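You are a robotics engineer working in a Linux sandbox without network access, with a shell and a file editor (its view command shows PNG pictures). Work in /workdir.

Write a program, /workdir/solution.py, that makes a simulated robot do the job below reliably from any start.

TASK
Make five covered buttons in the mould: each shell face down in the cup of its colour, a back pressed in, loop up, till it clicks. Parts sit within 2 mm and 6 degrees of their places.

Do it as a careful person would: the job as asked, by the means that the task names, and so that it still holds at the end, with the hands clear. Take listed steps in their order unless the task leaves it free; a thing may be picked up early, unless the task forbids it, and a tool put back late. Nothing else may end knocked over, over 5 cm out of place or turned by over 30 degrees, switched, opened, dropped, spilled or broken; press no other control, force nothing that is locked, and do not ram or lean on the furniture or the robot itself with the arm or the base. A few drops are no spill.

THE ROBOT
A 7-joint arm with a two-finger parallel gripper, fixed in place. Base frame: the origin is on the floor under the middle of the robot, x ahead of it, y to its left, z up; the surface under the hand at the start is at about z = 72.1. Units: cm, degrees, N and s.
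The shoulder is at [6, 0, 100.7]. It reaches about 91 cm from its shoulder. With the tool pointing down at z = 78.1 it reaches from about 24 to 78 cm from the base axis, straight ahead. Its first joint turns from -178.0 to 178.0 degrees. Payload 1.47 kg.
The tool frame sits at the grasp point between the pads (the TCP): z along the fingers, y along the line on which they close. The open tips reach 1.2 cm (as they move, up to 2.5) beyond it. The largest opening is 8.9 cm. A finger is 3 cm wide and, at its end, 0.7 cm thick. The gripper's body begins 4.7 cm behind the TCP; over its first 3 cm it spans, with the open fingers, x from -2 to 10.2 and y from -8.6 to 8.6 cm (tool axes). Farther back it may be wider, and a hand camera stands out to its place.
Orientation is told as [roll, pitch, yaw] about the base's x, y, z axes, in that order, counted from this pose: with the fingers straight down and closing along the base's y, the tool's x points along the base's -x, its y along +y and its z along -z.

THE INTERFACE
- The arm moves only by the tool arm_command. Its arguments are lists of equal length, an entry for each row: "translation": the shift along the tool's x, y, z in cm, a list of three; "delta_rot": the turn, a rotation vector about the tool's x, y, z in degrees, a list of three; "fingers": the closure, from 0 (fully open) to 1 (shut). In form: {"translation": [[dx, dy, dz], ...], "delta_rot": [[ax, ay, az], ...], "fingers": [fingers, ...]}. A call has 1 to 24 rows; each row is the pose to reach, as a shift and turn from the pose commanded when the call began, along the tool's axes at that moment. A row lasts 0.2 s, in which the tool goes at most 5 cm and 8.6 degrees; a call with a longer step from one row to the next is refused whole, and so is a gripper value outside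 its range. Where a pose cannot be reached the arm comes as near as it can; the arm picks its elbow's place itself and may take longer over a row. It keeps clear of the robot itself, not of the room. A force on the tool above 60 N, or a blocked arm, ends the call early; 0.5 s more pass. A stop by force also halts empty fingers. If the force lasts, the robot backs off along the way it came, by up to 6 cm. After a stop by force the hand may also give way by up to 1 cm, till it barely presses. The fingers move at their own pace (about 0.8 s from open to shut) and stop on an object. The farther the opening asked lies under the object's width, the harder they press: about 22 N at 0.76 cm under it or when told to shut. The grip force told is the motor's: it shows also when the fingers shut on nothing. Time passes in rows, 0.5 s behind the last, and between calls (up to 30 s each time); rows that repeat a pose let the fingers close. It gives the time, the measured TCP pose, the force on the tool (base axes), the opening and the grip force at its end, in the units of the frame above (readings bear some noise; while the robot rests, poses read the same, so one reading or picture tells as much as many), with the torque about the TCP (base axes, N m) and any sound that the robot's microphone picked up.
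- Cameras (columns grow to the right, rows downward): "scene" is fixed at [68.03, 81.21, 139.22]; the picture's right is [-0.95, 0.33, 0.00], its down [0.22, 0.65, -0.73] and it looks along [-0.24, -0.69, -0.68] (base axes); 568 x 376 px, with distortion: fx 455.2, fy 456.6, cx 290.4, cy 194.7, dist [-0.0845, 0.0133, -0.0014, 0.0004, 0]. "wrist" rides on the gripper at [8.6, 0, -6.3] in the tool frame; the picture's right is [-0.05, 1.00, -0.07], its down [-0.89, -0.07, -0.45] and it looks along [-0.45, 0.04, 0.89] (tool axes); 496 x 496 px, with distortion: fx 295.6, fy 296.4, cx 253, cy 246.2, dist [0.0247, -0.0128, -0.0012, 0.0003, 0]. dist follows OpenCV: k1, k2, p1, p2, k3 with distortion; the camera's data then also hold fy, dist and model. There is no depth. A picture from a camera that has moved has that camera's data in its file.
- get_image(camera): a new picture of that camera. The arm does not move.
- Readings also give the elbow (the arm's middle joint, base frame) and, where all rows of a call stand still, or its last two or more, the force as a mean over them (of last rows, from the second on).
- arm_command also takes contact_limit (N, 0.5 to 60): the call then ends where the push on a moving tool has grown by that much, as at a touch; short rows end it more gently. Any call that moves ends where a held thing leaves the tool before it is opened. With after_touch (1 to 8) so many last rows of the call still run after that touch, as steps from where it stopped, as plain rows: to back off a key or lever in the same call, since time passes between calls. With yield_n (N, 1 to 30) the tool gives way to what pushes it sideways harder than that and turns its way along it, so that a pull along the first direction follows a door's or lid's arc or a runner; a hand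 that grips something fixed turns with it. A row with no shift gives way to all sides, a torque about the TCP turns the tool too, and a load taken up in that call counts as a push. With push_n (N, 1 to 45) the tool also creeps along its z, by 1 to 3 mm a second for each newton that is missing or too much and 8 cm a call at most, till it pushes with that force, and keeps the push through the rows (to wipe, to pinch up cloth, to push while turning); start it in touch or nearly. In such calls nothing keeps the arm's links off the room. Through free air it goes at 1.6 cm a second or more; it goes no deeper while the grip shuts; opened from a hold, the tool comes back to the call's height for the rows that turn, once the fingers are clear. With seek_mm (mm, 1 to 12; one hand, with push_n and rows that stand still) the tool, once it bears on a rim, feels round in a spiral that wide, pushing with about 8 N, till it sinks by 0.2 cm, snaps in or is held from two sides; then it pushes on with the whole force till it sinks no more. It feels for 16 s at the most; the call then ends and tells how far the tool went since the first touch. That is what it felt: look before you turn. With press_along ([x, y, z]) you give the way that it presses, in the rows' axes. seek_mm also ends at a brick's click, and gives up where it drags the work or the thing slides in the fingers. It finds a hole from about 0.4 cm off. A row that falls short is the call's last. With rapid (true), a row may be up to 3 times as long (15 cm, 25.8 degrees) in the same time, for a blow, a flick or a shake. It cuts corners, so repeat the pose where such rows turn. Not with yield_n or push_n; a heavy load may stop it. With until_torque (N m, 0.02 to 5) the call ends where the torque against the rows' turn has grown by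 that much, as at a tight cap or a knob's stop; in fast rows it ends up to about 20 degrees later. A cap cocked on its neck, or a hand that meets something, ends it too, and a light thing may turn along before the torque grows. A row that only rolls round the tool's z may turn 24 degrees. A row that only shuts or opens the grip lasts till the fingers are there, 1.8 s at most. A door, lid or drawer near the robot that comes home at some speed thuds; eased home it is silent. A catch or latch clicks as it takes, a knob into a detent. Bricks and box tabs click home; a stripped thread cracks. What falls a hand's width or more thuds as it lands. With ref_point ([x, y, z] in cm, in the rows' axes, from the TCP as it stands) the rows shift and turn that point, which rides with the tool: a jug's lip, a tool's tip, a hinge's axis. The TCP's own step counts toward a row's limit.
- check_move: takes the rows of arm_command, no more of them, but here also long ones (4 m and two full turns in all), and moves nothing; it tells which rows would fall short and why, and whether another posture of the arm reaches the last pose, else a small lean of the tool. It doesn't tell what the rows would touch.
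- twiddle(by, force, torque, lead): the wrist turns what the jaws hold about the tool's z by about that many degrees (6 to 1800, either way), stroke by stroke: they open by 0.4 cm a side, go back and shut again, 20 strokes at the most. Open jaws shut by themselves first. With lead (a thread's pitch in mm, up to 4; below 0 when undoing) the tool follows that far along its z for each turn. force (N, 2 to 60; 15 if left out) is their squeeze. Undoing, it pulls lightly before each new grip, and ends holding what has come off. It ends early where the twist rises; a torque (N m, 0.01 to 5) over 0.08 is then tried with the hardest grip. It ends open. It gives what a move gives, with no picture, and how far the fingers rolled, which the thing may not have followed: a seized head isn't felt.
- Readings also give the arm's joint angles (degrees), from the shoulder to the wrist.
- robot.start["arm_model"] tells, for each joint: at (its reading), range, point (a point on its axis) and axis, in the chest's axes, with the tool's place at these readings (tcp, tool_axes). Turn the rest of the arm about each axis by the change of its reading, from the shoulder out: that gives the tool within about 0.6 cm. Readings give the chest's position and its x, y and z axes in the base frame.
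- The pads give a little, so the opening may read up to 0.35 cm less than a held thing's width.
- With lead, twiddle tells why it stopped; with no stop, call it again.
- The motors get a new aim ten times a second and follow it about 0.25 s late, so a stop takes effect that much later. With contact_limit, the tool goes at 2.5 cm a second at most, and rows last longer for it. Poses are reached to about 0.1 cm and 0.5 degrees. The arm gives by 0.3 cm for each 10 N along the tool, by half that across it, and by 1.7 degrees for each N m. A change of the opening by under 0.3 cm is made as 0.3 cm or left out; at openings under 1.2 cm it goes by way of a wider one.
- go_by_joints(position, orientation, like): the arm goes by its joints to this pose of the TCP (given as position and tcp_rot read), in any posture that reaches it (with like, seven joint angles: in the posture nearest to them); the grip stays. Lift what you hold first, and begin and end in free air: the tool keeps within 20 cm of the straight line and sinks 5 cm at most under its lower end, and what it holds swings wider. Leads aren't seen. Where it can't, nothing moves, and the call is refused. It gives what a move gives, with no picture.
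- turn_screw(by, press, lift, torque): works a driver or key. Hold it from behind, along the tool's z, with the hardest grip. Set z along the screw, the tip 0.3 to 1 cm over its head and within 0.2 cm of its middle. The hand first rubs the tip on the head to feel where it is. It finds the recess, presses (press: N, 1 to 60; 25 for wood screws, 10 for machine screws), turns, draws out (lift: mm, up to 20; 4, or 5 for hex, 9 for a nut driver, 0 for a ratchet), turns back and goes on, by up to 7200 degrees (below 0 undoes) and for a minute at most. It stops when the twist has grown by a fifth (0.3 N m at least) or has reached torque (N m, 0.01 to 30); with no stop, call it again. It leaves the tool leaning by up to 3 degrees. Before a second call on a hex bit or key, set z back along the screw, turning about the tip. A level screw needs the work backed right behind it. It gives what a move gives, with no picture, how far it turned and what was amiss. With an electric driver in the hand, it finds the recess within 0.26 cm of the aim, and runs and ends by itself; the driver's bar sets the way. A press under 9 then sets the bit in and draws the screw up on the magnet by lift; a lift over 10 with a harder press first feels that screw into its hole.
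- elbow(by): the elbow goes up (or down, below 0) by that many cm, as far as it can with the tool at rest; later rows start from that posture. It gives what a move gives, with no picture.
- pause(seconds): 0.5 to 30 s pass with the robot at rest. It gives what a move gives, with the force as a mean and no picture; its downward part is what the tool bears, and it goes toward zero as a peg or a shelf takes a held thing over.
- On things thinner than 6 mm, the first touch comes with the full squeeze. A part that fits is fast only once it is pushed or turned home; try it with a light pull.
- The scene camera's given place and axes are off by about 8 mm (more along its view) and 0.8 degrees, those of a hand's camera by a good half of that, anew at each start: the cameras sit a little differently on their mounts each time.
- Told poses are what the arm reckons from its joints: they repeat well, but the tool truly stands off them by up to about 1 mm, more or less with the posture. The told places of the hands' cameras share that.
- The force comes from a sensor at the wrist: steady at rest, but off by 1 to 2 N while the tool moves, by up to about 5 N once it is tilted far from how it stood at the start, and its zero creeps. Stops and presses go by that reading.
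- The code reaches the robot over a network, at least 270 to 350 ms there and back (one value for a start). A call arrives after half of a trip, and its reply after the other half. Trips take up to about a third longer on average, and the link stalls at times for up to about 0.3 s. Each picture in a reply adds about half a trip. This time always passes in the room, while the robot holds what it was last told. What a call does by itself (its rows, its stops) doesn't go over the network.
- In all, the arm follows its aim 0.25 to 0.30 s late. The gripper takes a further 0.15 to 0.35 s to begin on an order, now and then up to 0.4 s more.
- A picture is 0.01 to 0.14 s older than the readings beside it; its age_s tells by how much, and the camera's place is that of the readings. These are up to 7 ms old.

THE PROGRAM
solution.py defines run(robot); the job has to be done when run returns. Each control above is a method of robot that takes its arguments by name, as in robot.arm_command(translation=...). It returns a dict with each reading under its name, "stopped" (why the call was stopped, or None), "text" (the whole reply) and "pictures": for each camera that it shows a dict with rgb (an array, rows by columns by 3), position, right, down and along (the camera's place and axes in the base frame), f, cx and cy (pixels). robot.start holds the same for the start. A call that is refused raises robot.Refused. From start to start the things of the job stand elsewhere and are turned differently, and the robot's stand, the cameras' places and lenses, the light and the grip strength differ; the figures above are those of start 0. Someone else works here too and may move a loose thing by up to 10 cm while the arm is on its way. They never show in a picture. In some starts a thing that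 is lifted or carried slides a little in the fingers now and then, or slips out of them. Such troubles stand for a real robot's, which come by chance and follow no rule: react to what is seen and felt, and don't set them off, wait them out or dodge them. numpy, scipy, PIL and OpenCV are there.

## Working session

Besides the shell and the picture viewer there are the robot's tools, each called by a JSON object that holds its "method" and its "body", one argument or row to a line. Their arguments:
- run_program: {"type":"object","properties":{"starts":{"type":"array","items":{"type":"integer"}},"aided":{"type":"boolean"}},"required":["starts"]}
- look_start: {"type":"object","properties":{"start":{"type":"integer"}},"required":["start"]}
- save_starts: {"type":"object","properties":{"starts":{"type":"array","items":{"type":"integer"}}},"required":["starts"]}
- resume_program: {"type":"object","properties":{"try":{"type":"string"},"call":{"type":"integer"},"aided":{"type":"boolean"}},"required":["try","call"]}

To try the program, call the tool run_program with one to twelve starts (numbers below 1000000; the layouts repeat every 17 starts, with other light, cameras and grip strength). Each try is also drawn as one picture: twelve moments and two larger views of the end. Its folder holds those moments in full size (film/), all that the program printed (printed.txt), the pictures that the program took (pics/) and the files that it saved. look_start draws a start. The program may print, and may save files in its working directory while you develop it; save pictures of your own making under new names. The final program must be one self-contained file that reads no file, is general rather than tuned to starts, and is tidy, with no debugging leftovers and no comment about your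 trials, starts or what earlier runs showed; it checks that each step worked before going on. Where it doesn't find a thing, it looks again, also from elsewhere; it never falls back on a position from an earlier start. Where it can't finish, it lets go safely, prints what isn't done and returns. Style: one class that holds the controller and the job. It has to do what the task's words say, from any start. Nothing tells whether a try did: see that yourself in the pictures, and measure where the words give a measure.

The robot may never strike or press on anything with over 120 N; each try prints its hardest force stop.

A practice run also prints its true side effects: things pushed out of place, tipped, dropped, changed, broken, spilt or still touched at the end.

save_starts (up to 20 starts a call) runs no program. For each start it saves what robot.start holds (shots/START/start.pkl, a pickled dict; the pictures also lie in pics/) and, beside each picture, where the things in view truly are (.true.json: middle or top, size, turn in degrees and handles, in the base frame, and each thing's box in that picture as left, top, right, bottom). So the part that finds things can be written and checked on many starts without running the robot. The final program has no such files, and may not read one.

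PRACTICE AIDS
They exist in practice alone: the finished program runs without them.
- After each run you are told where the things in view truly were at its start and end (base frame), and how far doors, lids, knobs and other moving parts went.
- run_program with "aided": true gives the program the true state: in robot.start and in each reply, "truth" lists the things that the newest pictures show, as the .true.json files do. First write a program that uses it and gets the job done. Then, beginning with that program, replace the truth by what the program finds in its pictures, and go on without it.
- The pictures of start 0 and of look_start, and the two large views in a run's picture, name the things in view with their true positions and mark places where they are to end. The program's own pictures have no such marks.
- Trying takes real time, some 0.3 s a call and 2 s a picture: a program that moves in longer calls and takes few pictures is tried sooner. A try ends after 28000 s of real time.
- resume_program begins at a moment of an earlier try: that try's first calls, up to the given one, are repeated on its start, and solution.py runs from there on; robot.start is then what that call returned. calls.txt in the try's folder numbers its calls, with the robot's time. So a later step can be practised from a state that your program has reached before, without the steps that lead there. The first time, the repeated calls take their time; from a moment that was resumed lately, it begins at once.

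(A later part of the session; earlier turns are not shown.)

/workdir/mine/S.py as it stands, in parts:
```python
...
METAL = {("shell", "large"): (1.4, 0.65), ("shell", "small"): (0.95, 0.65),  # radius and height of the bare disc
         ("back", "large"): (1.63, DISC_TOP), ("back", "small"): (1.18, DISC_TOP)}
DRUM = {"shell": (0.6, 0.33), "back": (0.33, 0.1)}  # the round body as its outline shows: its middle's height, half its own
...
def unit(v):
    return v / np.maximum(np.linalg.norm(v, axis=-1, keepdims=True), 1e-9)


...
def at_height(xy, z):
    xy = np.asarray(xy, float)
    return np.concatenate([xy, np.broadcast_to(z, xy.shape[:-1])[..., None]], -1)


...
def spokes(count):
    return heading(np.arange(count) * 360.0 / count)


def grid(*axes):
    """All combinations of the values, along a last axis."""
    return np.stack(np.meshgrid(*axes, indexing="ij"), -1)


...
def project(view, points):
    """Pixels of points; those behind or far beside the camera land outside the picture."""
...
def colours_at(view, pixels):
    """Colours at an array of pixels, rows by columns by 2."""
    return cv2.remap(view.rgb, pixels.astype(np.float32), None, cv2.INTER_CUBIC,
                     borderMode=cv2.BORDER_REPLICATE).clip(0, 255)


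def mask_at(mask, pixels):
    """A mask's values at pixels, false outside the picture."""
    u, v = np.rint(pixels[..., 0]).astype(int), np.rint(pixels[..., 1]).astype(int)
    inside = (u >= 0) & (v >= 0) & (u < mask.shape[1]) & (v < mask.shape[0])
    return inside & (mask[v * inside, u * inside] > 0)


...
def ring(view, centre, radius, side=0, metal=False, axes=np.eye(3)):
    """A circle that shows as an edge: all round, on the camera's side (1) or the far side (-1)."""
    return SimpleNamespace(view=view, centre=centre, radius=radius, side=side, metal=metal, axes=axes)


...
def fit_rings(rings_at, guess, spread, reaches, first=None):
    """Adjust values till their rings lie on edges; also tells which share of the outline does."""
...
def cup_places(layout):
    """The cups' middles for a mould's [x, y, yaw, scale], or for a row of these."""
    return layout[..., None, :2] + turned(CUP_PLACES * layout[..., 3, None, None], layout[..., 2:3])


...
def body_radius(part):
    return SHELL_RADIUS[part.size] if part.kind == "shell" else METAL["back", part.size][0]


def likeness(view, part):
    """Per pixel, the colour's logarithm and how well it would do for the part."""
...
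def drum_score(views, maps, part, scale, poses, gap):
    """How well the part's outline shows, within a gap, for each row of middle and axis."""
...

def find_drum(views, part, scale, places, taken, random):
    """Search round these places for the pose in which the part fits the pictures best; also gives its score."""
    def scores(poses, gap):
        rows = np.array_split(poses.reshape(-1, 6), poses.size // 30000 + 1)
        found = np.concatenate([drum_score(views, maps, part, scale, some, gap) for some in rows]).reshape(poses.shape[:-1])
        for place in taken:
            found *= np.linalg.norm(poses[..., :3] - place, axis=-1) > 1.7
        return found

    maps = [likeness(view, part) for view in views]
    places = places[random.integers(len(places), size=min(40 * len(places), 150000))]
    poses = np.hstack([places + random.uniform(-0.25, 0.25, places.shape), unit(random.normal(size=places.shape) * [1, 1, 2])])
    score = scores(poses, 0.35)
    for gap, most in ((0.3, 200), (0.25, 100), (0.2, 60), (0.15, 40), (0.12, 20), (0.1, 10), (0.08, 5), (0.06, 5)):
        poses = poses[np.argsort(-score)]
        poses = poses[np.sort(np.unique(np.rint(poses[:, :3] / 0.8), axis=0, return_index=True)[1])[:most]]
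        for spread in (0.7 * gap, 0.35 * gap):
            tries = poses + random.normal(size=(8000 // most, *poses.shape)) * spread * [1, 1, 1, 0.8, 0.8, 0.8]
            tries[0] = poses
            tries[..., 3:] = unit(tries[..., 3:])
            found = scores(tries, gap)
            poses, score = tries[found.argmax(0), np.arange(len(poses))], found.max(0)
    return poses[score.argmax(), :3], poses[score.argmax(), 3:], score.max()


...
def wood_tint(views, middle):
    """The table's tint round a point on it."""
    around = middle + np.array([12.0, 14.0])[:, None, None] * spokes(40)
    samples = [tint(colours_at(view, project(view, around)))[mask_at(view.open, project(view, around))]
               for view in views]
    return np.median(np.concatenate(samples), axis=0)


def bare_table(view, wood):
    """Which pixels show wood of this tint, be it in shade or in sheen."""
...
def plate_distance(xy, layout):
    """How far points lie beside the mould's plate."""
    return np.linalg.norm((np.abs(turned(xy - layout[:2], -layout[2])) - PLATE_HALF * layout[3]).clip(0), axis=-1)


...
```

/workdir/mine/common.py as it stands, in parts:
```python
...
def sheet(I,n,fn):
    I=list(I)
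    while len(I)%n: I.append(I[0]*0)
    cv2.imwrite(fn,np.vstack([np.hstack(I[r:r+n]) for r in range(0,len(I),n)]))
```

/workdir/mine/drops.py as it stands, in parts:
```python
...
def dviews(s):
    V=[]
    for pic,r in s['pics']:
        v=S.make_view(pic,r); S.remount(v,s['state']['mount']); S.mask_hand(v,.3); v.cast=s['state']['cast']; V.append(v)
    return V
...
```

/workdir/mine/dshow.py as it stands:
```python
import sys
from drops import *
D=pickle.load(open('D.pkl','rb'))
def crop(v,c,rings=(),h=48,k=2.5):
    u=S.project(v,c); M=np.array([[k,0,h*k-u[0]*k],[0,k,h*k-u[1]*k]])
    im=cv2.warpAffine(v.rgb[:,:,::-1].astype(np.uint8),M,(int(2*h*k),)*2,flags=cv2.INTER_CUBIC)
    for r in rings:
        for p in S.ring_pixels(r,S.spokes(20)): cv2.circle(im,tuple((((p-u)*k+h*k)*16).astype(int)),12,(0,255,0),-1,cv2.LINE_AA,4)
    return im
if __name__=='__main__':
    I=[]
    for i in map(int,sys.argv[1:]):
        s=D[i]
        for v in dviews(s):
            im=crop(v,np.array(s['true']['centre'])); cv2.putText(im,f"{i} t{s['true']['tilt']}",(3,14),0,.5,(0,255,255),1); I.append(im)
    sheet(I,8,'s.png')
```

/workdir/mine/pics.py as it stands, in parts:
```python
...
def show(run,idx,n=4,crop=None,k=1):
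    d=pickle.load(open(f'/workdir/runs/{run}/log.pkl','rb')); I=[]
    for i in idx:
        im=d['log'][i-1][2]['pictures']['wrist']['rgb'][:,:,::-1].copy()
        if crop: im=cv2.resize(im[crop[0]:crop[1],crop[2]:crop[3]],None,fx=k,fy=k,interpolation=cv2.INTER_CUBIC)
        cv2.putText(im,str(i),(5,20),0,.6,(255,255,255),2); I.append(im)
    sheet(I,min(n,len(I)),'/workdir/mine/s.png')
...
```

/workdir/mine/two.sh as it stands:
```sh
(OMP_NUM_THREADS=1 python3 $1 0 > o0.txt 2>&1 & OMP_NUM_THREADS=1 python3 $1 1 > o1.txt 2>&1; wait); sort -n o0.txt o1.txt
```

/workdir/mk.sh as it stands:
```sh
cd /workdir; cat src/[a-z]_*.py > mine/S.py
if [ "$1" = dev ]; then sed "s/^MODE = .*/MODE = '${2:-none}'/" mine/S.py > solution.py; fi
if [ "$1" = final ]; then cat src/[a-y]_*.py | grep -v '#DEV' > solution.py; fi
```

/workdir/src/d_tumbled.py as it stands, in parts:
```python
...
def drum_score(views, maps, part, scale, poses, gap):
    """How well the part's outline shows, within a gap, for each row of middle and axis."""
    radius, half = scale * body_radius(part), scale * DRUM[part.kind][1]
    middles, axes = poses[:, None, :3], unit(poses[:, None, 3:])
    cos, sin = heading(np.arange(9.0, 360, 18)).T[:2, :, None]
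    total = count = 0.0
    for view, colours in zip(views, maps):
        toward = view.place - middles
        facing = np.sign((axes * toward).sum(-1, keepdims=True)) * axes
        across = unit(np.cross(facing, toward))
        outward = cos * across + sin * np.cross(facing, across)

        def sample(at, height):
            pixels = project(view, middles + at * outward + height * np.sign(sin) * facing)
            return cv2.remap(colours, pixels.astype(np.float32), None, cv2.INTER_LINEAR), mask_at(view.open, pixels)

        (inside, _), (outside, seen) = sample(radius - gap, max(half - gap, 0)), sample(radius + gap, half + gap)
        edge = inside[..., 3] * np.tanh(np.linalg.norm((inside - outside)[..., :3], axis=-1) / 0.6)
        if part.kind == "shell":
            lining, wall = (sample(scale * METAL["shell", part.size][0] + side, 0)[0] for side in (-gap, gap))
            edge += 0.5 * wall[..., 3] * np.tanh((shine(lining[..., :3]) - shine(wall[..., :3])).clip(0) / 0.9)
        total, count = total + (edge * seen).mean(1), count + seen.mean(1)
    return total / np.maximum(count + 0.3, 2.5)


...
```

View /workdir/mine/s.png

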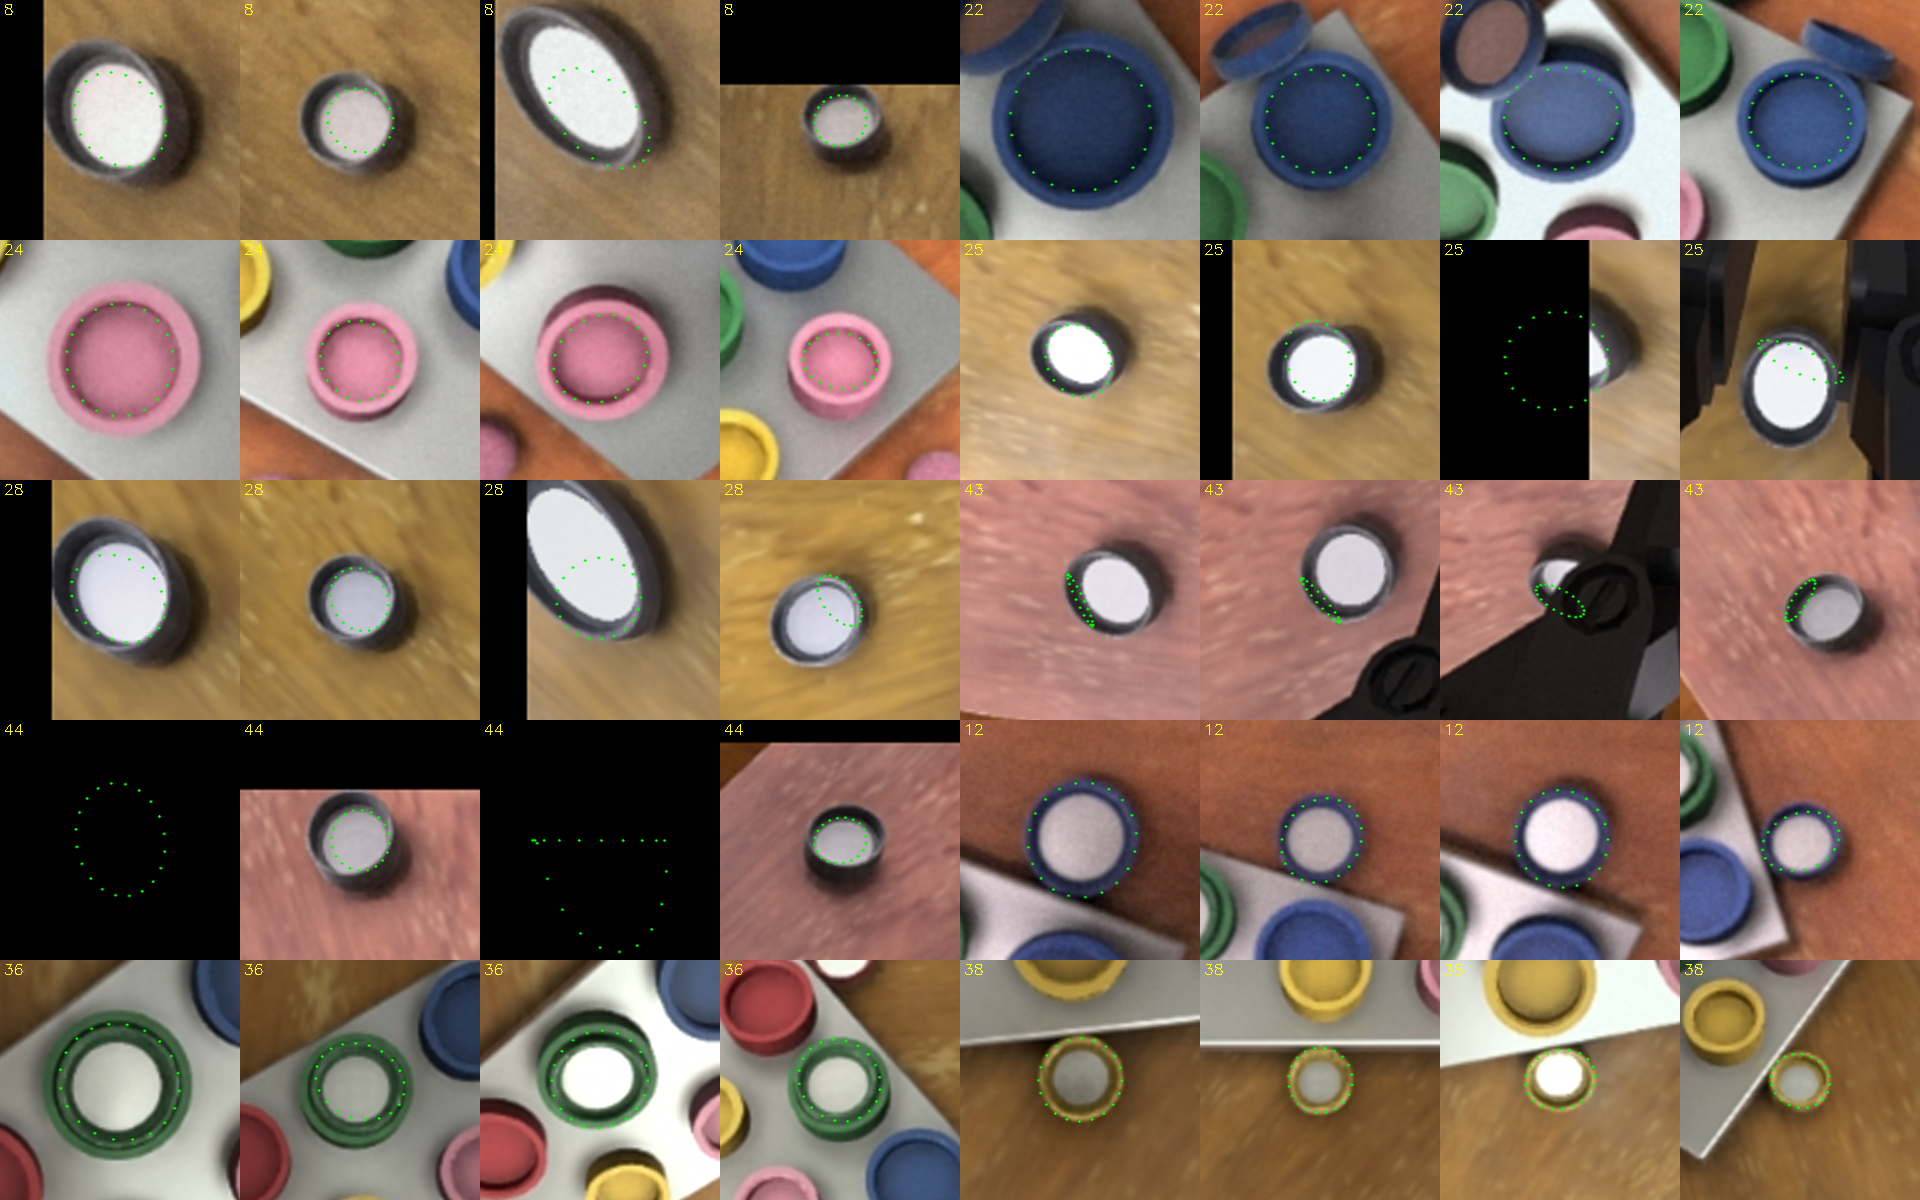

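```bash
cd /workdir && python3 - <<'E'
import sys; sys.path.insert(0,'mine'); from ed import *
cut('d_tumbled.py','def find_drum(',None,'''def spot_drums(views, part, scale, places, vacant, random):
    """Poses round these places in which the part fits the pictures, each with its score."""
    def scores(poses, gap):
        rows = np.array_split(poses.reshape(-1, 6), poses.size // 30000 + 1)
        found = [drum_score(views, maps, part, scale, some, gap) * vacant(some[:, :3]) for some in rows]
        return np.concatenate(found).reshape(poses.shape[:-1])

    maps = [likeness(view, part) for view in views]
    places = places[random.integers(len(places), size=min(40 * len(places), 200000))]
    poses = np.hstack([places + random.uniform(-0.25, 0.25, places.shape), unit(random.normal(size=places.shape) * [1, 1, 1.5])])
    score = scores(poses, 0.35)
    for gap, most in ((0.3, 200), (0.25, 100), (0.2, 50), (0.15, 25), (0.12, 12)):
        poses = poses[np.argsort(-score)]
        poses = poses[np.sort(np.unique(np.rint(poses[:, :3] * 4 * gap), axis=0, return_index=True)[1])[:most]]
        for spread in (0.7 * gap, 0.35 * gap):
            tries = poses + random.normal(size=(8000 // most, *poses.shape)) * spread * [1, 1, 1, 0.8, 0.8, 0.8]
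            tries[0] = poses
            tries[..., 3:] = unit(tries[..., 3:])
            found = scores(tries, gap)
            poses, score = tries[found.argmax(0), np.arange(len(poses))], found.max(0)
    return zip(poses, score)


def frame(axis):
    """Axes, as columns, of which this is the third."""
    across = unit(np.cross(axis, [0.6, 0.8, 0.01]))
    return np.column_stack([across, np.cross(axis, across), axis])


def face_pattern(views, middle, axis, radius):
    """Above 1 if a round face shows a lining or a loop, below 1 if it is plain, 1 if it doesn't show."""
    points = middle + np.linspace(0.05, 0.8, 9)[:, None, None] * radius * spokes(24) @ frame(axis).T
    found = []
    for view in views:
        pixels = project(view, points)
        if unit(view.place - middle) @ axis > 0.35 and mask_at(view.open, pixels).all():
            levels = np.log(colours_at(view, pixels) + 10).reshape(-1, 3)
            found.append(np.percentile(np.linalg.norm(levels - np.median(levels, axis=0), axis=1), 95))
    return np.mean(found) if found else None


def outline_drum(views, part, scale, pose):
    """Refine a rough pose: gives the middle, the axis from the foot up and which share of the outline fits."""
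    def rings_at(x):
        middle, axis, found = x[:3], unit(axes @ [*x[3:], 1.0]), []
        for view in views:
            slant = unit(view.place - middle) @ axis
            plane = frame(axis * np.sign(slant))
            plane = np.column_stack([unit(np.cross(axes[:, 1], axis)), unit(np.cross(axis, axes[:, 0])), axis])
            if (view.place - pose[:3]) @ axes[:, 2] < 0:
                plane *= [1, -1, -1]
            found += [ring(view, middle - side * half * plane[:, 2], radius, side, axes=plane) for side in (-1, 1)]
            if part.kind == "shell" and unit(view.place - pose[:3]) @ axes[:, 2] > 0.5:
                side = -int(unit(view.place - pose[:3]) @ axes[:, 2] < 0.85)
                found += [ring(view, middle, scale * (METAL["shell", part.size][0] + 0.03), side, True, plane)] * 2
        return found

    radius, half = scale * body_radius(part), scale * DRUM[part.kind][1]
    plain = 0.7 if part.kind == "shell" else 0.33
    patterns = [face_pattern(views, pose[:3], side * pose[3:], radius * (1.1 if part.kind == "shell" else 0.9)) for side in (1, -1)]
    axes = frame(pose[3:] if (patterns[0] or plain) > (patterns[1] or plain) else -pose[3:])
    x, share = fit_rings(rings_at, [*pose[:3], 0.0, 0.0], [0.3, 0.3, 0.3, 0.3, 0.3], (0.2, 0.12, 0.12))
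    return x[:3], unit(axes @ [*x[3:], 1.0]), share, patterns


''')
E
sh mk.sh; cd mine; cat > t16.py <<'E'
import sys,time,types
from dshow import *
from S import *
def places(V,st,place,vacant,half=22):
    T=st['table']; P=at_height(place[:2],T)+grid(np.arange(-half,half,.5),np.arange(-half,half,.5),np.arange(.4,4,.5)).reshape(-1,3)
    pd=plate_distance(P[:,:2],st['layout']); z=P[:,2]-T
    P=P[(z<np.where(pd<1,4,2.2))&(z>np.where(pd>0,0,1.2))&vacant(P)]
    wood=wood_tint(V,at_height(st['layout'][:2],T)); votes=0; bare=0
    for v in V:
        px=project(v,P); votes=votes+mask_at(v.open,px); bare=bare+mask_at(bare_table(v,wood),px)
    return P[(votes>1)&(bare<.5*votes)]
out={}
idx=[int(x) for x in sys.argv[2:]] or range(int(sys.argv[1]),len(D),2)
for i in idx:
    s=D[i]; V=dviews(s); st=s['state']; part=types.SimpleNamespace(kind=s['kind'],size=s['size'],colour=s['colour']); sc=st['layout'][3]
    t0=time.time(); known=np.array([t['centre'][:2] for t in s['others'] if s['kind'] in t['name'] or t['centre'][2]<st['table']+1.5]+[[0,0]])
    vacant=lambda P: np.linalg.norm(P[:,None,:2]-known,axis=-1).min(1)>2.2
    P=places(V,st,s['place'],vacant); t=s['true']; R=[]
    for pose,score in spot_drums(V,part,sc,P,vacant,np.random.default_rng(0)):
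        c,n,share,pat=outline_drum(V,part,sc,pose)
        if not vacant(c[None])[0]: continue
        if n[2]<0 and s['kind']=='shell' and np.linalg.norm(c[:2]-cup_places(st['layout']),axis=1).min()<.8: continue
        R.append((share*min(1,score/.6),share,score,np.linalg.norm(c+(0.45*sc*n if s['kind']=='back' else 0)-t['centre']),np.degrees(np.arccos(n[2])),pat,c,n))
    R.sort(key=lambda r:-r[0]); b=R[0]; o=next((r for r in R if np.linalg.norm(r[6]-b[6])>1.5),[0]*5)
    print(i,s['kind'],s['size'],s['colour'],'%.2f share %.2f score %.2f err %.2f tilt %.0f'%b[:5]+'/%d'%t['tilt'],[p and round(float(p),2) for p in b[5]],'| next %.2f %.2f %.2f err %.1f t %.0f'%tuple(o[:5]),'%.0fs'%(time.time()-t0),'BAD'*bool(b[3]>.3 or abs(b[4]-t['tilt'])>10),flush=True)
    if len(sys.argv)>2:
        for v in V:
            im=crop(v,b[6],[ring(v,b[6],sc*body_radius(part),axes=frame(b[7]))]); cv2.putText(im,f"{i}",(3,14),0,.5,(0,255,255),1); out[len(out)]=im
if out: sheet(list(out.values()),8,'s.png')
E
sh two.sh t16.py
```

```text
0 back large None 0.95 share 0.95 score 0.91 err 0.09 tilt 13/12 [0.81, None] | next 0.45 0.55 0.50 err 16.0 t 98 5s 
1 back large None 0.85 share 0.85 score 0.89 err 0.14 tilt 16/15 [0.91, None] | next 0.47 0.54 0.53 err 24.5 t 119 5s 
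2 back large None 0.90 share 0.90 score 0.77 err 0.10 tilt 2/0 [None, 0.68] | next 0.51 0.52 0.58 err 3.5 t 111 5s 
3 back small None 0.86 share 0.86 score 0.74 err 0.17 tilt 135/128 [None, 0.21] | next 0.52 0.55 0.56 err 17.4 t 71 5s 
4 back small None 0.98 share 0.98 score 0.85 err 0.16 tilt 2/0 [0.88, None] | next 0.52 0.58 0.54 err 17.9 t 98 5s 
5 back large None 0.91 share 0.91 score 0.90 err 0.14 tilt 144/139 [0.08, None] | next 0.54 0.54 0.63 err 6.2 t 115 6s 
6 back large None 0.92 share 0.92 score 0.92 err 0.16 tilt 142/139 [None, 0.11] | next 0.53 0.53 0.67 err 10.7 t 161 5s 
7 back large None 0.77 share 0.77 score 0.87 err 0.26 tilt 137/139 [0.12, None] | next 0.55 0.55 0.68 err 14.1 t 156 5s 
8 back small None 0.55 share 0.55 score 0.70 err 11.21 tilt 160/0 [None, 0.07] | next 0.54 0.54 0.66 err 7.0 t 157 6s BAD
9 back small None 0.94 share 0.94 score 0.77 err 0.13 tilt 6/0 [None, 0.97] | next 0.49 0.49 0.68 err 6.6 t 157 6s 
10 shell large red 0.65 share 0.65 score 0.93 err 0.14 tilt 3/0 [None, 1.71] | next 0.49 0.49 0.73 err 2.8 t 41 11s 
11 shell large green 0.75 share 0.75 score 0.92 err 0.28 tilt 2/0 [None, 1.95] | next 0.40 0.44 0.55 err 2.0 t 81 11s 
12 shell large blue 0.85 share 0.85 score 0.96 err 0.25 tilt 3/0 [1.89, None] | next 0.48 0.48 0.67 err 5.8 t 24 12s 
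13 shell small yellow 0.75 share 0.75 score 0.94 err 0.18 tilt 1/0 [None, 1.39] | next 0.45 0.59 0.46 err 13.7 t 61 12s 
14 shell small pink 0.49 share 0.49 score 0.84 err 0.76 tilt 39/0 [1.39, None] | next 0.49 0.52 0.57 err 7.8 t 117 12s BAD
15 shell large red 0.85 share 0.85 score 1.03 err 0.08 tilt 2/0 [1.82, None] | next 0.44 0.44 0.63 err 12.9 t 79 11s 
16 shell large green 0.83 share 0.83 score 0.99 err 0.14 tilt 28/28 [1.7, None] | next 0.38 0.42 0.53 err 1.7 t 93 11s 
17 shell large blue 0.84 share 0.84 score 1.04 err 0.10 tilt 1/0 [None, 1.78] | next 0.44 0.44 0.69 err 5.0 t 35 11s 
18 shell small yellow 0.77 share 0.77 score 1.03 err 0.08 tilt 26/26 [None, 1.3] | next 0.62 0.62 0.59 err 23.2 t 59 11s 
19 shell small pink 0.82 share 0.82 score 0.86 err 0.11 tilt 3/0 [None, 1.16] | next 0.68 0.68 0.60 err 12.6 t 114 11s 
20 shell large red 0.84 share 0.84 score 1.03 err 0.14 tilt 12/12 [None, 1.76] | next 0.44 0.44 0.71 err 6.0 t 27 11s 
21 shell large green 0.86 share 0.86 score 1.02 err 0.05 tilt 1/0 [1.77, None] | next 0.38 0.38 0.68 err 5.4 t 28 11s 
22 shell large blue 0.78 share 0.78 score 0.74 err 0.23 tilt 54/56 [None, 0.99] | next 0.31 0.35 0.53 err 3.4 t 110 11s 
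23 shell small yellow 0.82 share 0.82 score 1.02 err 0.12 tilt 35/33 [None, 1.38] | next 0.48 0.48 0.69 err 4.3 t 31 11s 
24 shell small pink 0.64 share 0.64 score 0.63 err 0.21 tilt 152/170 [None, 0.44] | next 0.51 0.51 0.61 err 15.5 t 123 11s BAD
25 back large None 0.65 share 0.65 score 0.70 err 0.19 tilt 93/90 [0.29, None] | next 0.51 0.51 0.62 err 18.4 t 157 5s 
26 back large None 0.79 share 0.79 score 0.88 err 0.21 tilt 144/139 [None, 0.24] | next 0.49 0.49 0.71 err 5.3 t 148 5s 
27 back large None 0.71 share 0.71 score 0.77 err 0.24 tilt 1/0 [0.8, None] | next 0.65 0.70 0.56 err 19.2 t 61 5s 
28 back small None 0.65 share 0.69 score 0.56 err 19.86 tilt 50/25 [None, None] | next 0.64 0.64 0.67 err 0.2 t 14 5s BAD
29 back small None 0.80 share 0.80 score 0.85 err 0.14 tilt 2/0 [0.81, None] | next 0.64 0.66 0.58 err 12.6 t 70 5s 
30 back large None 0.91 share 0.91 score 0.75 err 0.10 tilt 1/0 [None, 0.66] | next 0.65 0.65 0.61 err 14.1 t 53 5s 
31 back large None 1.00 share 1.00 score 0.90 err 0.07 tilt 2/0 [0.73, None] | next 0.57 0.57 0.61 err 8.4 t 68 5s 
32 back large None 0.95 share 0.95 score 0.88 err 0.07 tilt 20/18 [None, 0.84] | next 0.62 0.62 0.68 err 6.2 t 166 6s 
33 back small None 0.99 share 0.99 score 0.90 err 0.08 tilt 3/0 [0.69, None] | next 0.60 0.64 0.56 err 14.8 t 113 5s 
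34 back small None 0.97 share 0.97 score 0.88 err 0.13 tilt 135/128 [0.16, None] | next 0.55 0.55 0.64 err 5.8 t 86 5s 
35 shell large red 0.85 share 0.85 score 0.94 err 0.06 tilt 2/0 [1.8, None] | next 0.48 0.48 0.68 err 5.8 t 38 11s 
36 shell large green 0.89 share 0.89 score 0.93 err 0.04 tilt 1/0 [None, 2.2] | next 0.50 0.50 0.62 err 1.7 t 66 12s 
37 shell large blue 0.87 share 0.87 score 0.89 err 0.08 tilt 0/0 [1.88, None] | next 0.38 0.38 0.63 err 1.7 t 61 11s 
38 shell small yellow 0.86 share 0.86 score 1.02 err 0.08 tilt 5/0 [None, 1.34] | next 0.48 0.52 0.56 err 15.9 t 56 11s 
39 shell small pink 0.88 share 0.88 score 1.05 err 0.12 tilt 3/0 [1.04, None] | next 0.60 0.61 0.59 err 21.4 t 55 11s 
40 back large None 0.95 share 0.95 score 0.86 err 0.05 tilt 1/0 [0.74, None] | next 0.48 0.50 0.57 err 4.4 t 88 5s 
41 back large None 0.95 share 0.95 score 0.88 err 0.09 tilt 1/0 [None, 0.55] | next 0.54 0.54 0.61 err 7.4 t 155 5s 
42 back large None 0.90 share 0.90 score 0.77 err 0.05 tilt 1/0 [None, 0.82] | next 0.75 0.75 0.65 err 15.9 t 133 5s 
43 back small None 0.75 share 0.75 score 0.64 err 15.06 tilt 126/0 [None, None] | next 0.64 0.64 0.64 err 15.2 t 57 5s BAD
44 back small None 0.83 share 0.83 score 0.72 err 1.03 tilt 44/128 [None, 0.42] | next 0.66 0.67 0.59 err 26.5 t 118 6s BAD
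45 back large None 0.83 share 0.83 score 0.77 err 0.06 tilt 0/0 [0.49, None] | next 0.56 0.56 0.60 err 6.4 t 107 6s 
46 back large None 0.84 share 0.84 score 0.83 err 0.08 tilt 28/25 [None, 0.62] | next 0.50 0.50 0.66 err 5.3 t 153 6s 
47 back large None 0.76 share 0.76 score 0.87 err 0.04 tilt 15/15 [0.6, None] | next 0.55 0.55 0.73 err 6.8 t 150 6s 
48 back small None 0.50 share 0.50 score 0.68 err 21.34 tilt 65/7 [0.09, None] | next 0.49 0.49 0.61 err 20.2 t 51 6s BAD
49 back small None 0.92 share 0.92 score 0.87 err 0.09 tilt 1/0 [None, 0.59] | next 0.53 0.53 0.70 err 28.4 t 60 5s 
50 shell large red 0.85 share 0.85 score 0.83 err 0.06 tilt 21/20 [None, 2.13] | next 0.48 0.57 0.50 err 13.2 t 65 11s 
51 shell large green 0.88 share 0.88 score 1.00 err 0.02 tilt 1/0 [None, 1.55] | next 0.46 0.46 0.82 err 2.8 t 46 11s 
52 shell large blue 0.83 share 0.83 score 0.99 err 0.08 tilt 1/0 [2.08, None] | next 0.36 0.36 0.60 err 1.6 t 89 11s 
53 shell small yellow 0.81 share 0.81 score 0.98 err 0.08 tilt 31/31 [None, 1.81] | next 0.45 0.45 0.72 err 4.4 t 31 12s 
54 shell small pink 0.79 share 0.79 score 0.84 err 0.08 tilt 13/11 [None, 0.87] | next 0.36 0.41 0.52 err 21.3 t 42 12s 
55 back large None 0.99 share 0.99 score 0.86 err 0.12 tilt 0/0 [None, 0.51] | next 0.52 0.52 0.63 err 5.6 t 145 5s 
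56 back large None 1.00 share 1.00 score 0.87 err 0.15 tilt 1/0 [0.56, None] | next 0.52 0.52 0.66 err 10.0 t 161 6s 
57 back large None 0.97 share 0.97 score 0.80 err 0.19 tilt 144/139 [None, 0.25] | next 0.57 0.57 0.77 err 10.5 t 163 6s 
58 back small None 0.98 share 0.98 score 0.81 err 0.09 tilt 2/0 [None, 0.88] | next 0.60 0.60 0.74 err 18.3 t 176 5s 
59 back small None 0.87 share 0.87 score 0.81 err 0.10 tilt 135/128 [0.15, None] | next 0.52 0.58 0.54 err 14.8 t 132 5s 
```

```bash
cd /workdir && python3 - <<'E'
import sys; sys.path.insert(0,'mine'); from ed import *
sub('d_tumbled.py','axis=-1) / 0.6)','axis=-1) / 0.35)','(0.15, 25), (0.12, 12)','(0.15, 30), (0.1, 15)','(0.2, 0.12, 0.12)','(0.2, 0.12, 0.18)','(1.1 if part.kind == "shell" else 0.9)','(1.1 if part.kind == "shell" else 0.75)')
E
sh mk.sh; cd mine; sed -i 's/min(1)>2.2/min(1)>2.7/; s/share\*min(1,score\/.6),/share*min(1,score\/.9)-.008*np.linalg.norm(c-s["place"]),/' t16.py; sh two.sh t16.py
```

```text
0 back large None 0.94 share 0.96 score 0.93 err 0.09 tilt 13/12 [0.71, None] | next 0.30 0.55 0.62 err 8.9 t 68 6s 
1 back large None 0.80 share 0.82 score 0.92 err 0.14 tilt 16/15 [None, 0.97] | next 0.35 0.50 0.67 err 2.5 t 107 6s 
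2 back large None 0.81 share 0.90 score 0.84 err 0.10 tilt 2/0 [None, 0.74] | next 0.34 0.52 0.65 err 3.3 t 117 6s 
3 back small None 0.77 share 0.86 score 0.85 err 0.17 tilt 135/128 [0.15, None] | next 0.30 0.49 0.65 err 9.0 t 83 6s 
4 back small None 0.97 share 0.99 score 0.91 err 0.16 tilt 1/0 [None, 0.9] | next 0.34 0.59 0.61 err 8.2 t 95 6s 
5 back large None 0.89 share 0.92 score 0.92 err 0.14 tilt 144/139 [None, 0.06] | next 0.39 0.61 0.70 err 6.6 t 67 6s 
6 back large None 0.90 share 0.94 score 0.93 err 0.15 tilt 142/139 [None, 0.1] | next 0.40 0.49 0.77 err 7.8 t 152 6s 
7 back large None 0.73 share 0.75 score 0.91 err 0.26 tilt 137/139 [0.11, None] | next 0.39 0.60 0.71 err 10.4 t 109 6s 
8 back small None 0.34 share 0.53 score 0.74 err 11.20 tilt 161/0 [None, 0.06] | next 0.34 0.52 0.69 err 7.0 t 157 6s BAD
9 back small None 0.88 share 0.92 score 0.88 err 0.12 tilt 5/0 [None, 1.01] | next 0.33 0.48 0.71 err 6.6 t 158 6s 
10 shell large red 0.64 share 0.66 score 0.98 err 0.14 tilt 3/0 [1.71, None] | next 0.41 0.49 0.80 err 2.9 t 137 10s 
11 shell large green 0.74 share 0.76 score 1.01 err 0.28 tilt 1/0 [None, 1.93] | next 0.23 0.39 0.59 err 1.4 t 81 11s 
12 shell large blue 0.83 share 0.84 score 0.99 err 0.26 tilt 4/0 [1.88, None] | next 0.33 0.48 0.70 err 5.5 t 40 11s 
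13 shell small yellow 0.69 share 0.70 score 1.04 err 0.18 tilt 2/0 [1.33, None] | next 0.33 0.46 0.70 err 4.2 t 116 12s 
14 shell small pink 0.44 share 0.46 score 0.95 err 0.67 tilt 37/0 [1.39, None] | next 0.28 0.51 0.66 err 10.0 t 117 12s BAD
15 shell large red 0.83 share 0.84 score 1.12 err 0.08 tilt 2/0 [None, 1.83] | next 0.24 0.44 0.69 err 13.2 t 12 12s 
16 shell large green 0.80 share 0.81 score 1.08 err 0.13 tilt 28/28 [1.69, None] | next 0.31 0.49 0.61 err 2.6 t 95 12s 
17 shell large blue 0.80 share 0.82 score 1.05 err 0.10 tilt 1/0 [1.8, None] | next 0.28 0.41 0.68 err 5.9 t 61 11s 
18 shell small yellow 0.75 share 0.77 score 1.11 err 0.09 tilt 25/26 [None, 1.32] | next 0.44 0.53 0.76 err 2.0 t 93 12s 
19 shell small pink 0.77 share 0.79 score 0.96 err 0.13 tilt 0/0 [1.27, None] | next 0.38 0.60 0.69 err 9.5 t 116 12s 
20 shell large red 0.80 share 0.82 score 1.12 err 0.14 tilt 12/12 [1.69, None] | next 0.34 0.45 0.76 err 6.0 t 30 12s 
21 shell large green 0.82 share 0.84 score 1.06 err 0.05 tilt 1/0 [None, 1.72] | next 0.22 0.29 0.78 err 5.6 t 12 12s 
22 shell large blue 0.66 share 0.79 score 0.77 err 0.23 tilt 54/56 [1.19, None] | next 0.21 0.34 0.63 err 4.2 t 105 12s 
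23 shell small yellow 0.78 share 0.80 score 1.08 err 0.12 tilt 35/33 [None, 1.43] | next 0.41 0.51 0.77 err 4.3 t 38 12s 
24 shell small pink 0.57 share 0.71 score 0.76 err 0.20 tilt 170/170 [None, 0.48] | next 0.23 0.50 0.58 err 14.5 t 123 13s 
25 back large None 0.39 share 0.65 score 0.75 err 0.18 tilt 95/90 [None, 0.21] | next 0.34 0.54 0.62 err 18.3 t 158 7s 
26 back large None 0.74 share 0.77 score 0.91 err 0.21 tilt 144/139 [0.18, None] | next 0.43 0.55 0.72 err 5.3 t 160 6s 
27 back large None 0.65 share 0.73 score 0.83 err 0.24 tilt 1/0 [0.74, None] | next 0.40 0.53 0.76 err 6.0 t 157 7s 
28 back small None 0.48 share 0.59 score 0.77 err 0.26 tilt 12/25 [None, 0.62] | next 0.31 0.68 0.62 err 19.9 t 49 6s BAD
29 back small None 0.72 share 0.79 score 0.89 err 0.15 tilt 2/0 [0.87, None] | next 0.42 0.67 0.64 err 12.6 t 71 6s 
30 back large None 0.79 share 0.89 score 0.82 err 0.10 tilt 1/0 [None, 0.65] | next 0.39 0.65 0.69 err 14.1 t 53 6s 
31 back large None 0.99 share 1.00 score 0.93 err 0.07 tilt 2/0 [0.7, None] | next 0.37 0.51 0.71 err 5.4 t 161 6s 
32 back large None 0.90 share 0.93 score 0.92 err 0.07 tilt 20/18 [None, 0.77] | next 0.37 0.52 0.72 err 6.2 t 166 6s 
33 back small None 0.94 share 0.99 score 0.93 err 0.08 tilt 3/0 [None, 0.69] | next 0.34 0.59 0.65 err 14.8 t 114 6s 
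34 back small None 0.92 share 0.96 score 0.92 err 0.13 tilt 135/128 [0.11, None] | next 0.43 0.61 0.69 err 5.5 t 93 6s 
35 shell large red 0.82 share 0.84 score 1.02 err 0.06 tilt 2/0 [1.74, None] | next 0.36 0.45 0.79 err 5.9 t 28 12s 
36 shell large green 0.84 share 0.87 score 1.02 err 0.04 tilt 1/0 [None, 2.17] | next 0.28 0.38 0.69 err 1.6 t 58 11s 
37 shell large blue 0.82 share 0.84 score 0.97 err 0.08 tilt 0/0 [None, 1.88] | next 0.24 0.35 0.67 err 1.7 t 61 10s 
38 shell small yellow 0.86 share 0.87 score 1.11 err 0.09 tilt 5/0 [1.36, None] | next 0.30 0.50 0.57 err 2.1 t 87 12s 
39 shell small pink 0.86 share 0.87 score 1.11 err 0.11 tilt 3/0 [1.03, None] | next 0.25 0.46 0.55 err 4.1 t 93 12s 
40 back large None 0.92 share 0.95 score 0.92 err 0.05 tilt 1/0 [None, 0.75] | next 0.33 0.50 0.63 err 3.7 t 89 6s 
41 back large None 0.93 share 0.94 score 0.92 err 0.09 tilt 1/0 [0.58, None] | next 0.38 0.55 0.68 err 4.4 t 92 6s 
42 back large None 0.81 share 0.90 score 0.84 err 0.04 tilt 0/0 [None, 0.78] | next 0.49 0.78 0.74 err 18.4 t 47 6s 
43 back small None 0.63 share 0.78 score 0.76 err 0.12 tilt 9/0 [None, 0.72] | next 0.55 0.79 0.77 err 15.1 t 125 6s 
44 back small None 0.70 share 0.84 score 0.83 err 0.20 tilt 136/128 [0.27, None] | next 0.37 0.53 0.69 err 11.7 t 145 6s 
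45 back large None 0.76 share 0.83 score 0.85 err 0.06 tilt 1/0 [None, 0.51] | next 0.27 0.47 0.57 err 3.6 t 70 6s 
46 back large None 0.79 share 0.82 score 0.90 err 0.08 tilt 28/25 [0.59, None] | next 0.33 0.45 0.71 err 5.2 t 154 6s 
47 back large None 0.70 share 0.72 score 0.91 err 0.04 tilt 15/15 [None, 0.62] | next 0.42 0.57 0.76 err 7.2 t 153 6s 
48 back small None 0.33 share 0.47 score 0.67 err 1.30 tilt 15/7 [0.51, None] | next 0.26 0.42 0.69 err 7.6 t 165 6s BAD
49 back small None 0.86 share 0.91 score 0.92 err 0.09 tilt 1/0 [0.59, None] | next 0.42 0.67 0.77 err 25.1 t 56 6s 
50 shell large red 0.81 share 0.83 score 1.07 err 0.07 tilt 21/20 [2.25, None] | next 0.34 0.40 0.83 err 2.2 t 85 12s 
51 shell large green 0.86 share 0.88 score 1.07 err 0.02 tilt 1/0 [1.52, None] | next 0.43 0.48 0.86 err 2.8 t 45 11s 
52 shell large blue 0.77 share 0.80 score 1.09 err 0.08 tilt 1/0 [2.07, None] | next 0.23 0.33 0.68 err 1.6 t 77 10s 
53 shell small yellow 0.79 share 0.80 score 1.07 err 0.08 tilt 31/31 [1.84, None] | next 0.28 0.33 0.85 err 4.4 t 17 11s 
54 shell small pink 0.71 share 0.73 score 0.94 err 0.07 tilt 14/11 [0.89, None] | next 0.44 0.55 0.73 err 1.9 t 90 12s 
55 back large None 0.97 share 0.99 score 0.91 err 0.12 tilt 0/0 [0.52, None] | next 0.33 0.49 0.63 err 3.5 t 109 6s 
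56 back large None 0.97 share 1.00 score 0.92 err 0.15 tilt 1/0 [None, 0.5] | next 0.35 0.46 0.75 err 7.1 t 161 6s 
57 back large None 0.89 share 0.97 score 0.87 err 0.19 tilt 144/139 [0.13, None] | next 0.39 0.53 0.74 err 10.8 t 136 6s 
58 back small None 0.91 share 0.97 score 0.90 err 0.09 tilt 2/0 [0.84, None] | next 0.44 0.60 0.80 err 18.3 t 175 5s 
59 back small None 0.82 share 0.86 score 0.89 err 0.10 tilt 136/128 [0.06, None] | next 0.37 0.60 0.64 err 6.1 t 108 6s 
```

```bash
cd /workdir/mine && cat > t18.py <<'E'
import sys,time,types
from dshow import *
from S import *
I=[]
for i in (8,48,43,14):
    s=D[i]; V=dviews(s); st=s['state']; part=types.SimpleNamespace(kind=s['kind'],size=s['size'],colour=s['colour']); sc=st['layout'][3]; t=s['true']
    c=np.array(t['centre'])-[0,0,.45*sc*(s['kind']=='back')]
    maps=[likeness(v,part) for v in V]
    print(i,[drum_score(V,maps,part,sc,np.array([[*c,0,0,1]]),g).round(2) for g in (.35,.25,.15,.1)],outline_drum(V,part,sc,np.array([*c,0,0,1.])),c,sorted(round(np.linalg.norm(np.array(o['centre'])-c),1) for o in s['others'])[:3])
    I+=[crop(v,c,[ring(v,c,sc*body_radius(part))]) for v in V]
sheet(I,8,'s.png')
E
python3 t18.py
```

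```text
8 [array([0.71]), array([0.73]), array([0.74]), array([0.7])] (array([41.53877068, 28.14125028, 74.60829283]), array([-0.04942931, -0.00220651,  0.99877519]), np.float64(0.825), [np.float32(0.97091186), None]) [41.6        28.1        74.55682315] [np.float64(1.3), np.float64(7.1), np.float64(7.3)]
48 [array([0.8]), array([0.81]), array([0.82]), array([0.79])] (array([36.22926015, 47.55513356, 75.4693631 ]), array([-0.03553281,  0.08748323,  0.99553207]), np.float64(0.7916666666666666), [np.float32(0.6076562), None]) [36.2        47.6        75.41981306] [np.float64(1.3), np.float64(7.7), np.float64(7.8)]
43 [array([0.8]), array([0.83]), array([0.82]), array([0.8])] (array([31.64329145, 37.37089625, 76.02727544]), array([-8.91325701e-04,  5.35445410e-02,  9.98565064e-01]), np.float64(0.9), [np.float32(0.88129336), None]) [31.6        37.4        76.05359956] [np.float64(1.3), np.float64(7.1), np.float64(7.5)]
14 [array([1.11]), array([0.99]), array([0.99]), array([0.91])] (array([55.01441565, 20.12420344, 73.67776041]), array([-0.00692991, -0.06185509,  0.99806108]), np.float64(0.7430555555555556), [np.float32(1.2347176), None]) [55.1 20.  73.8] [np.float64(6.1), np.float64(7.4), np.float64(7.9)]
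```

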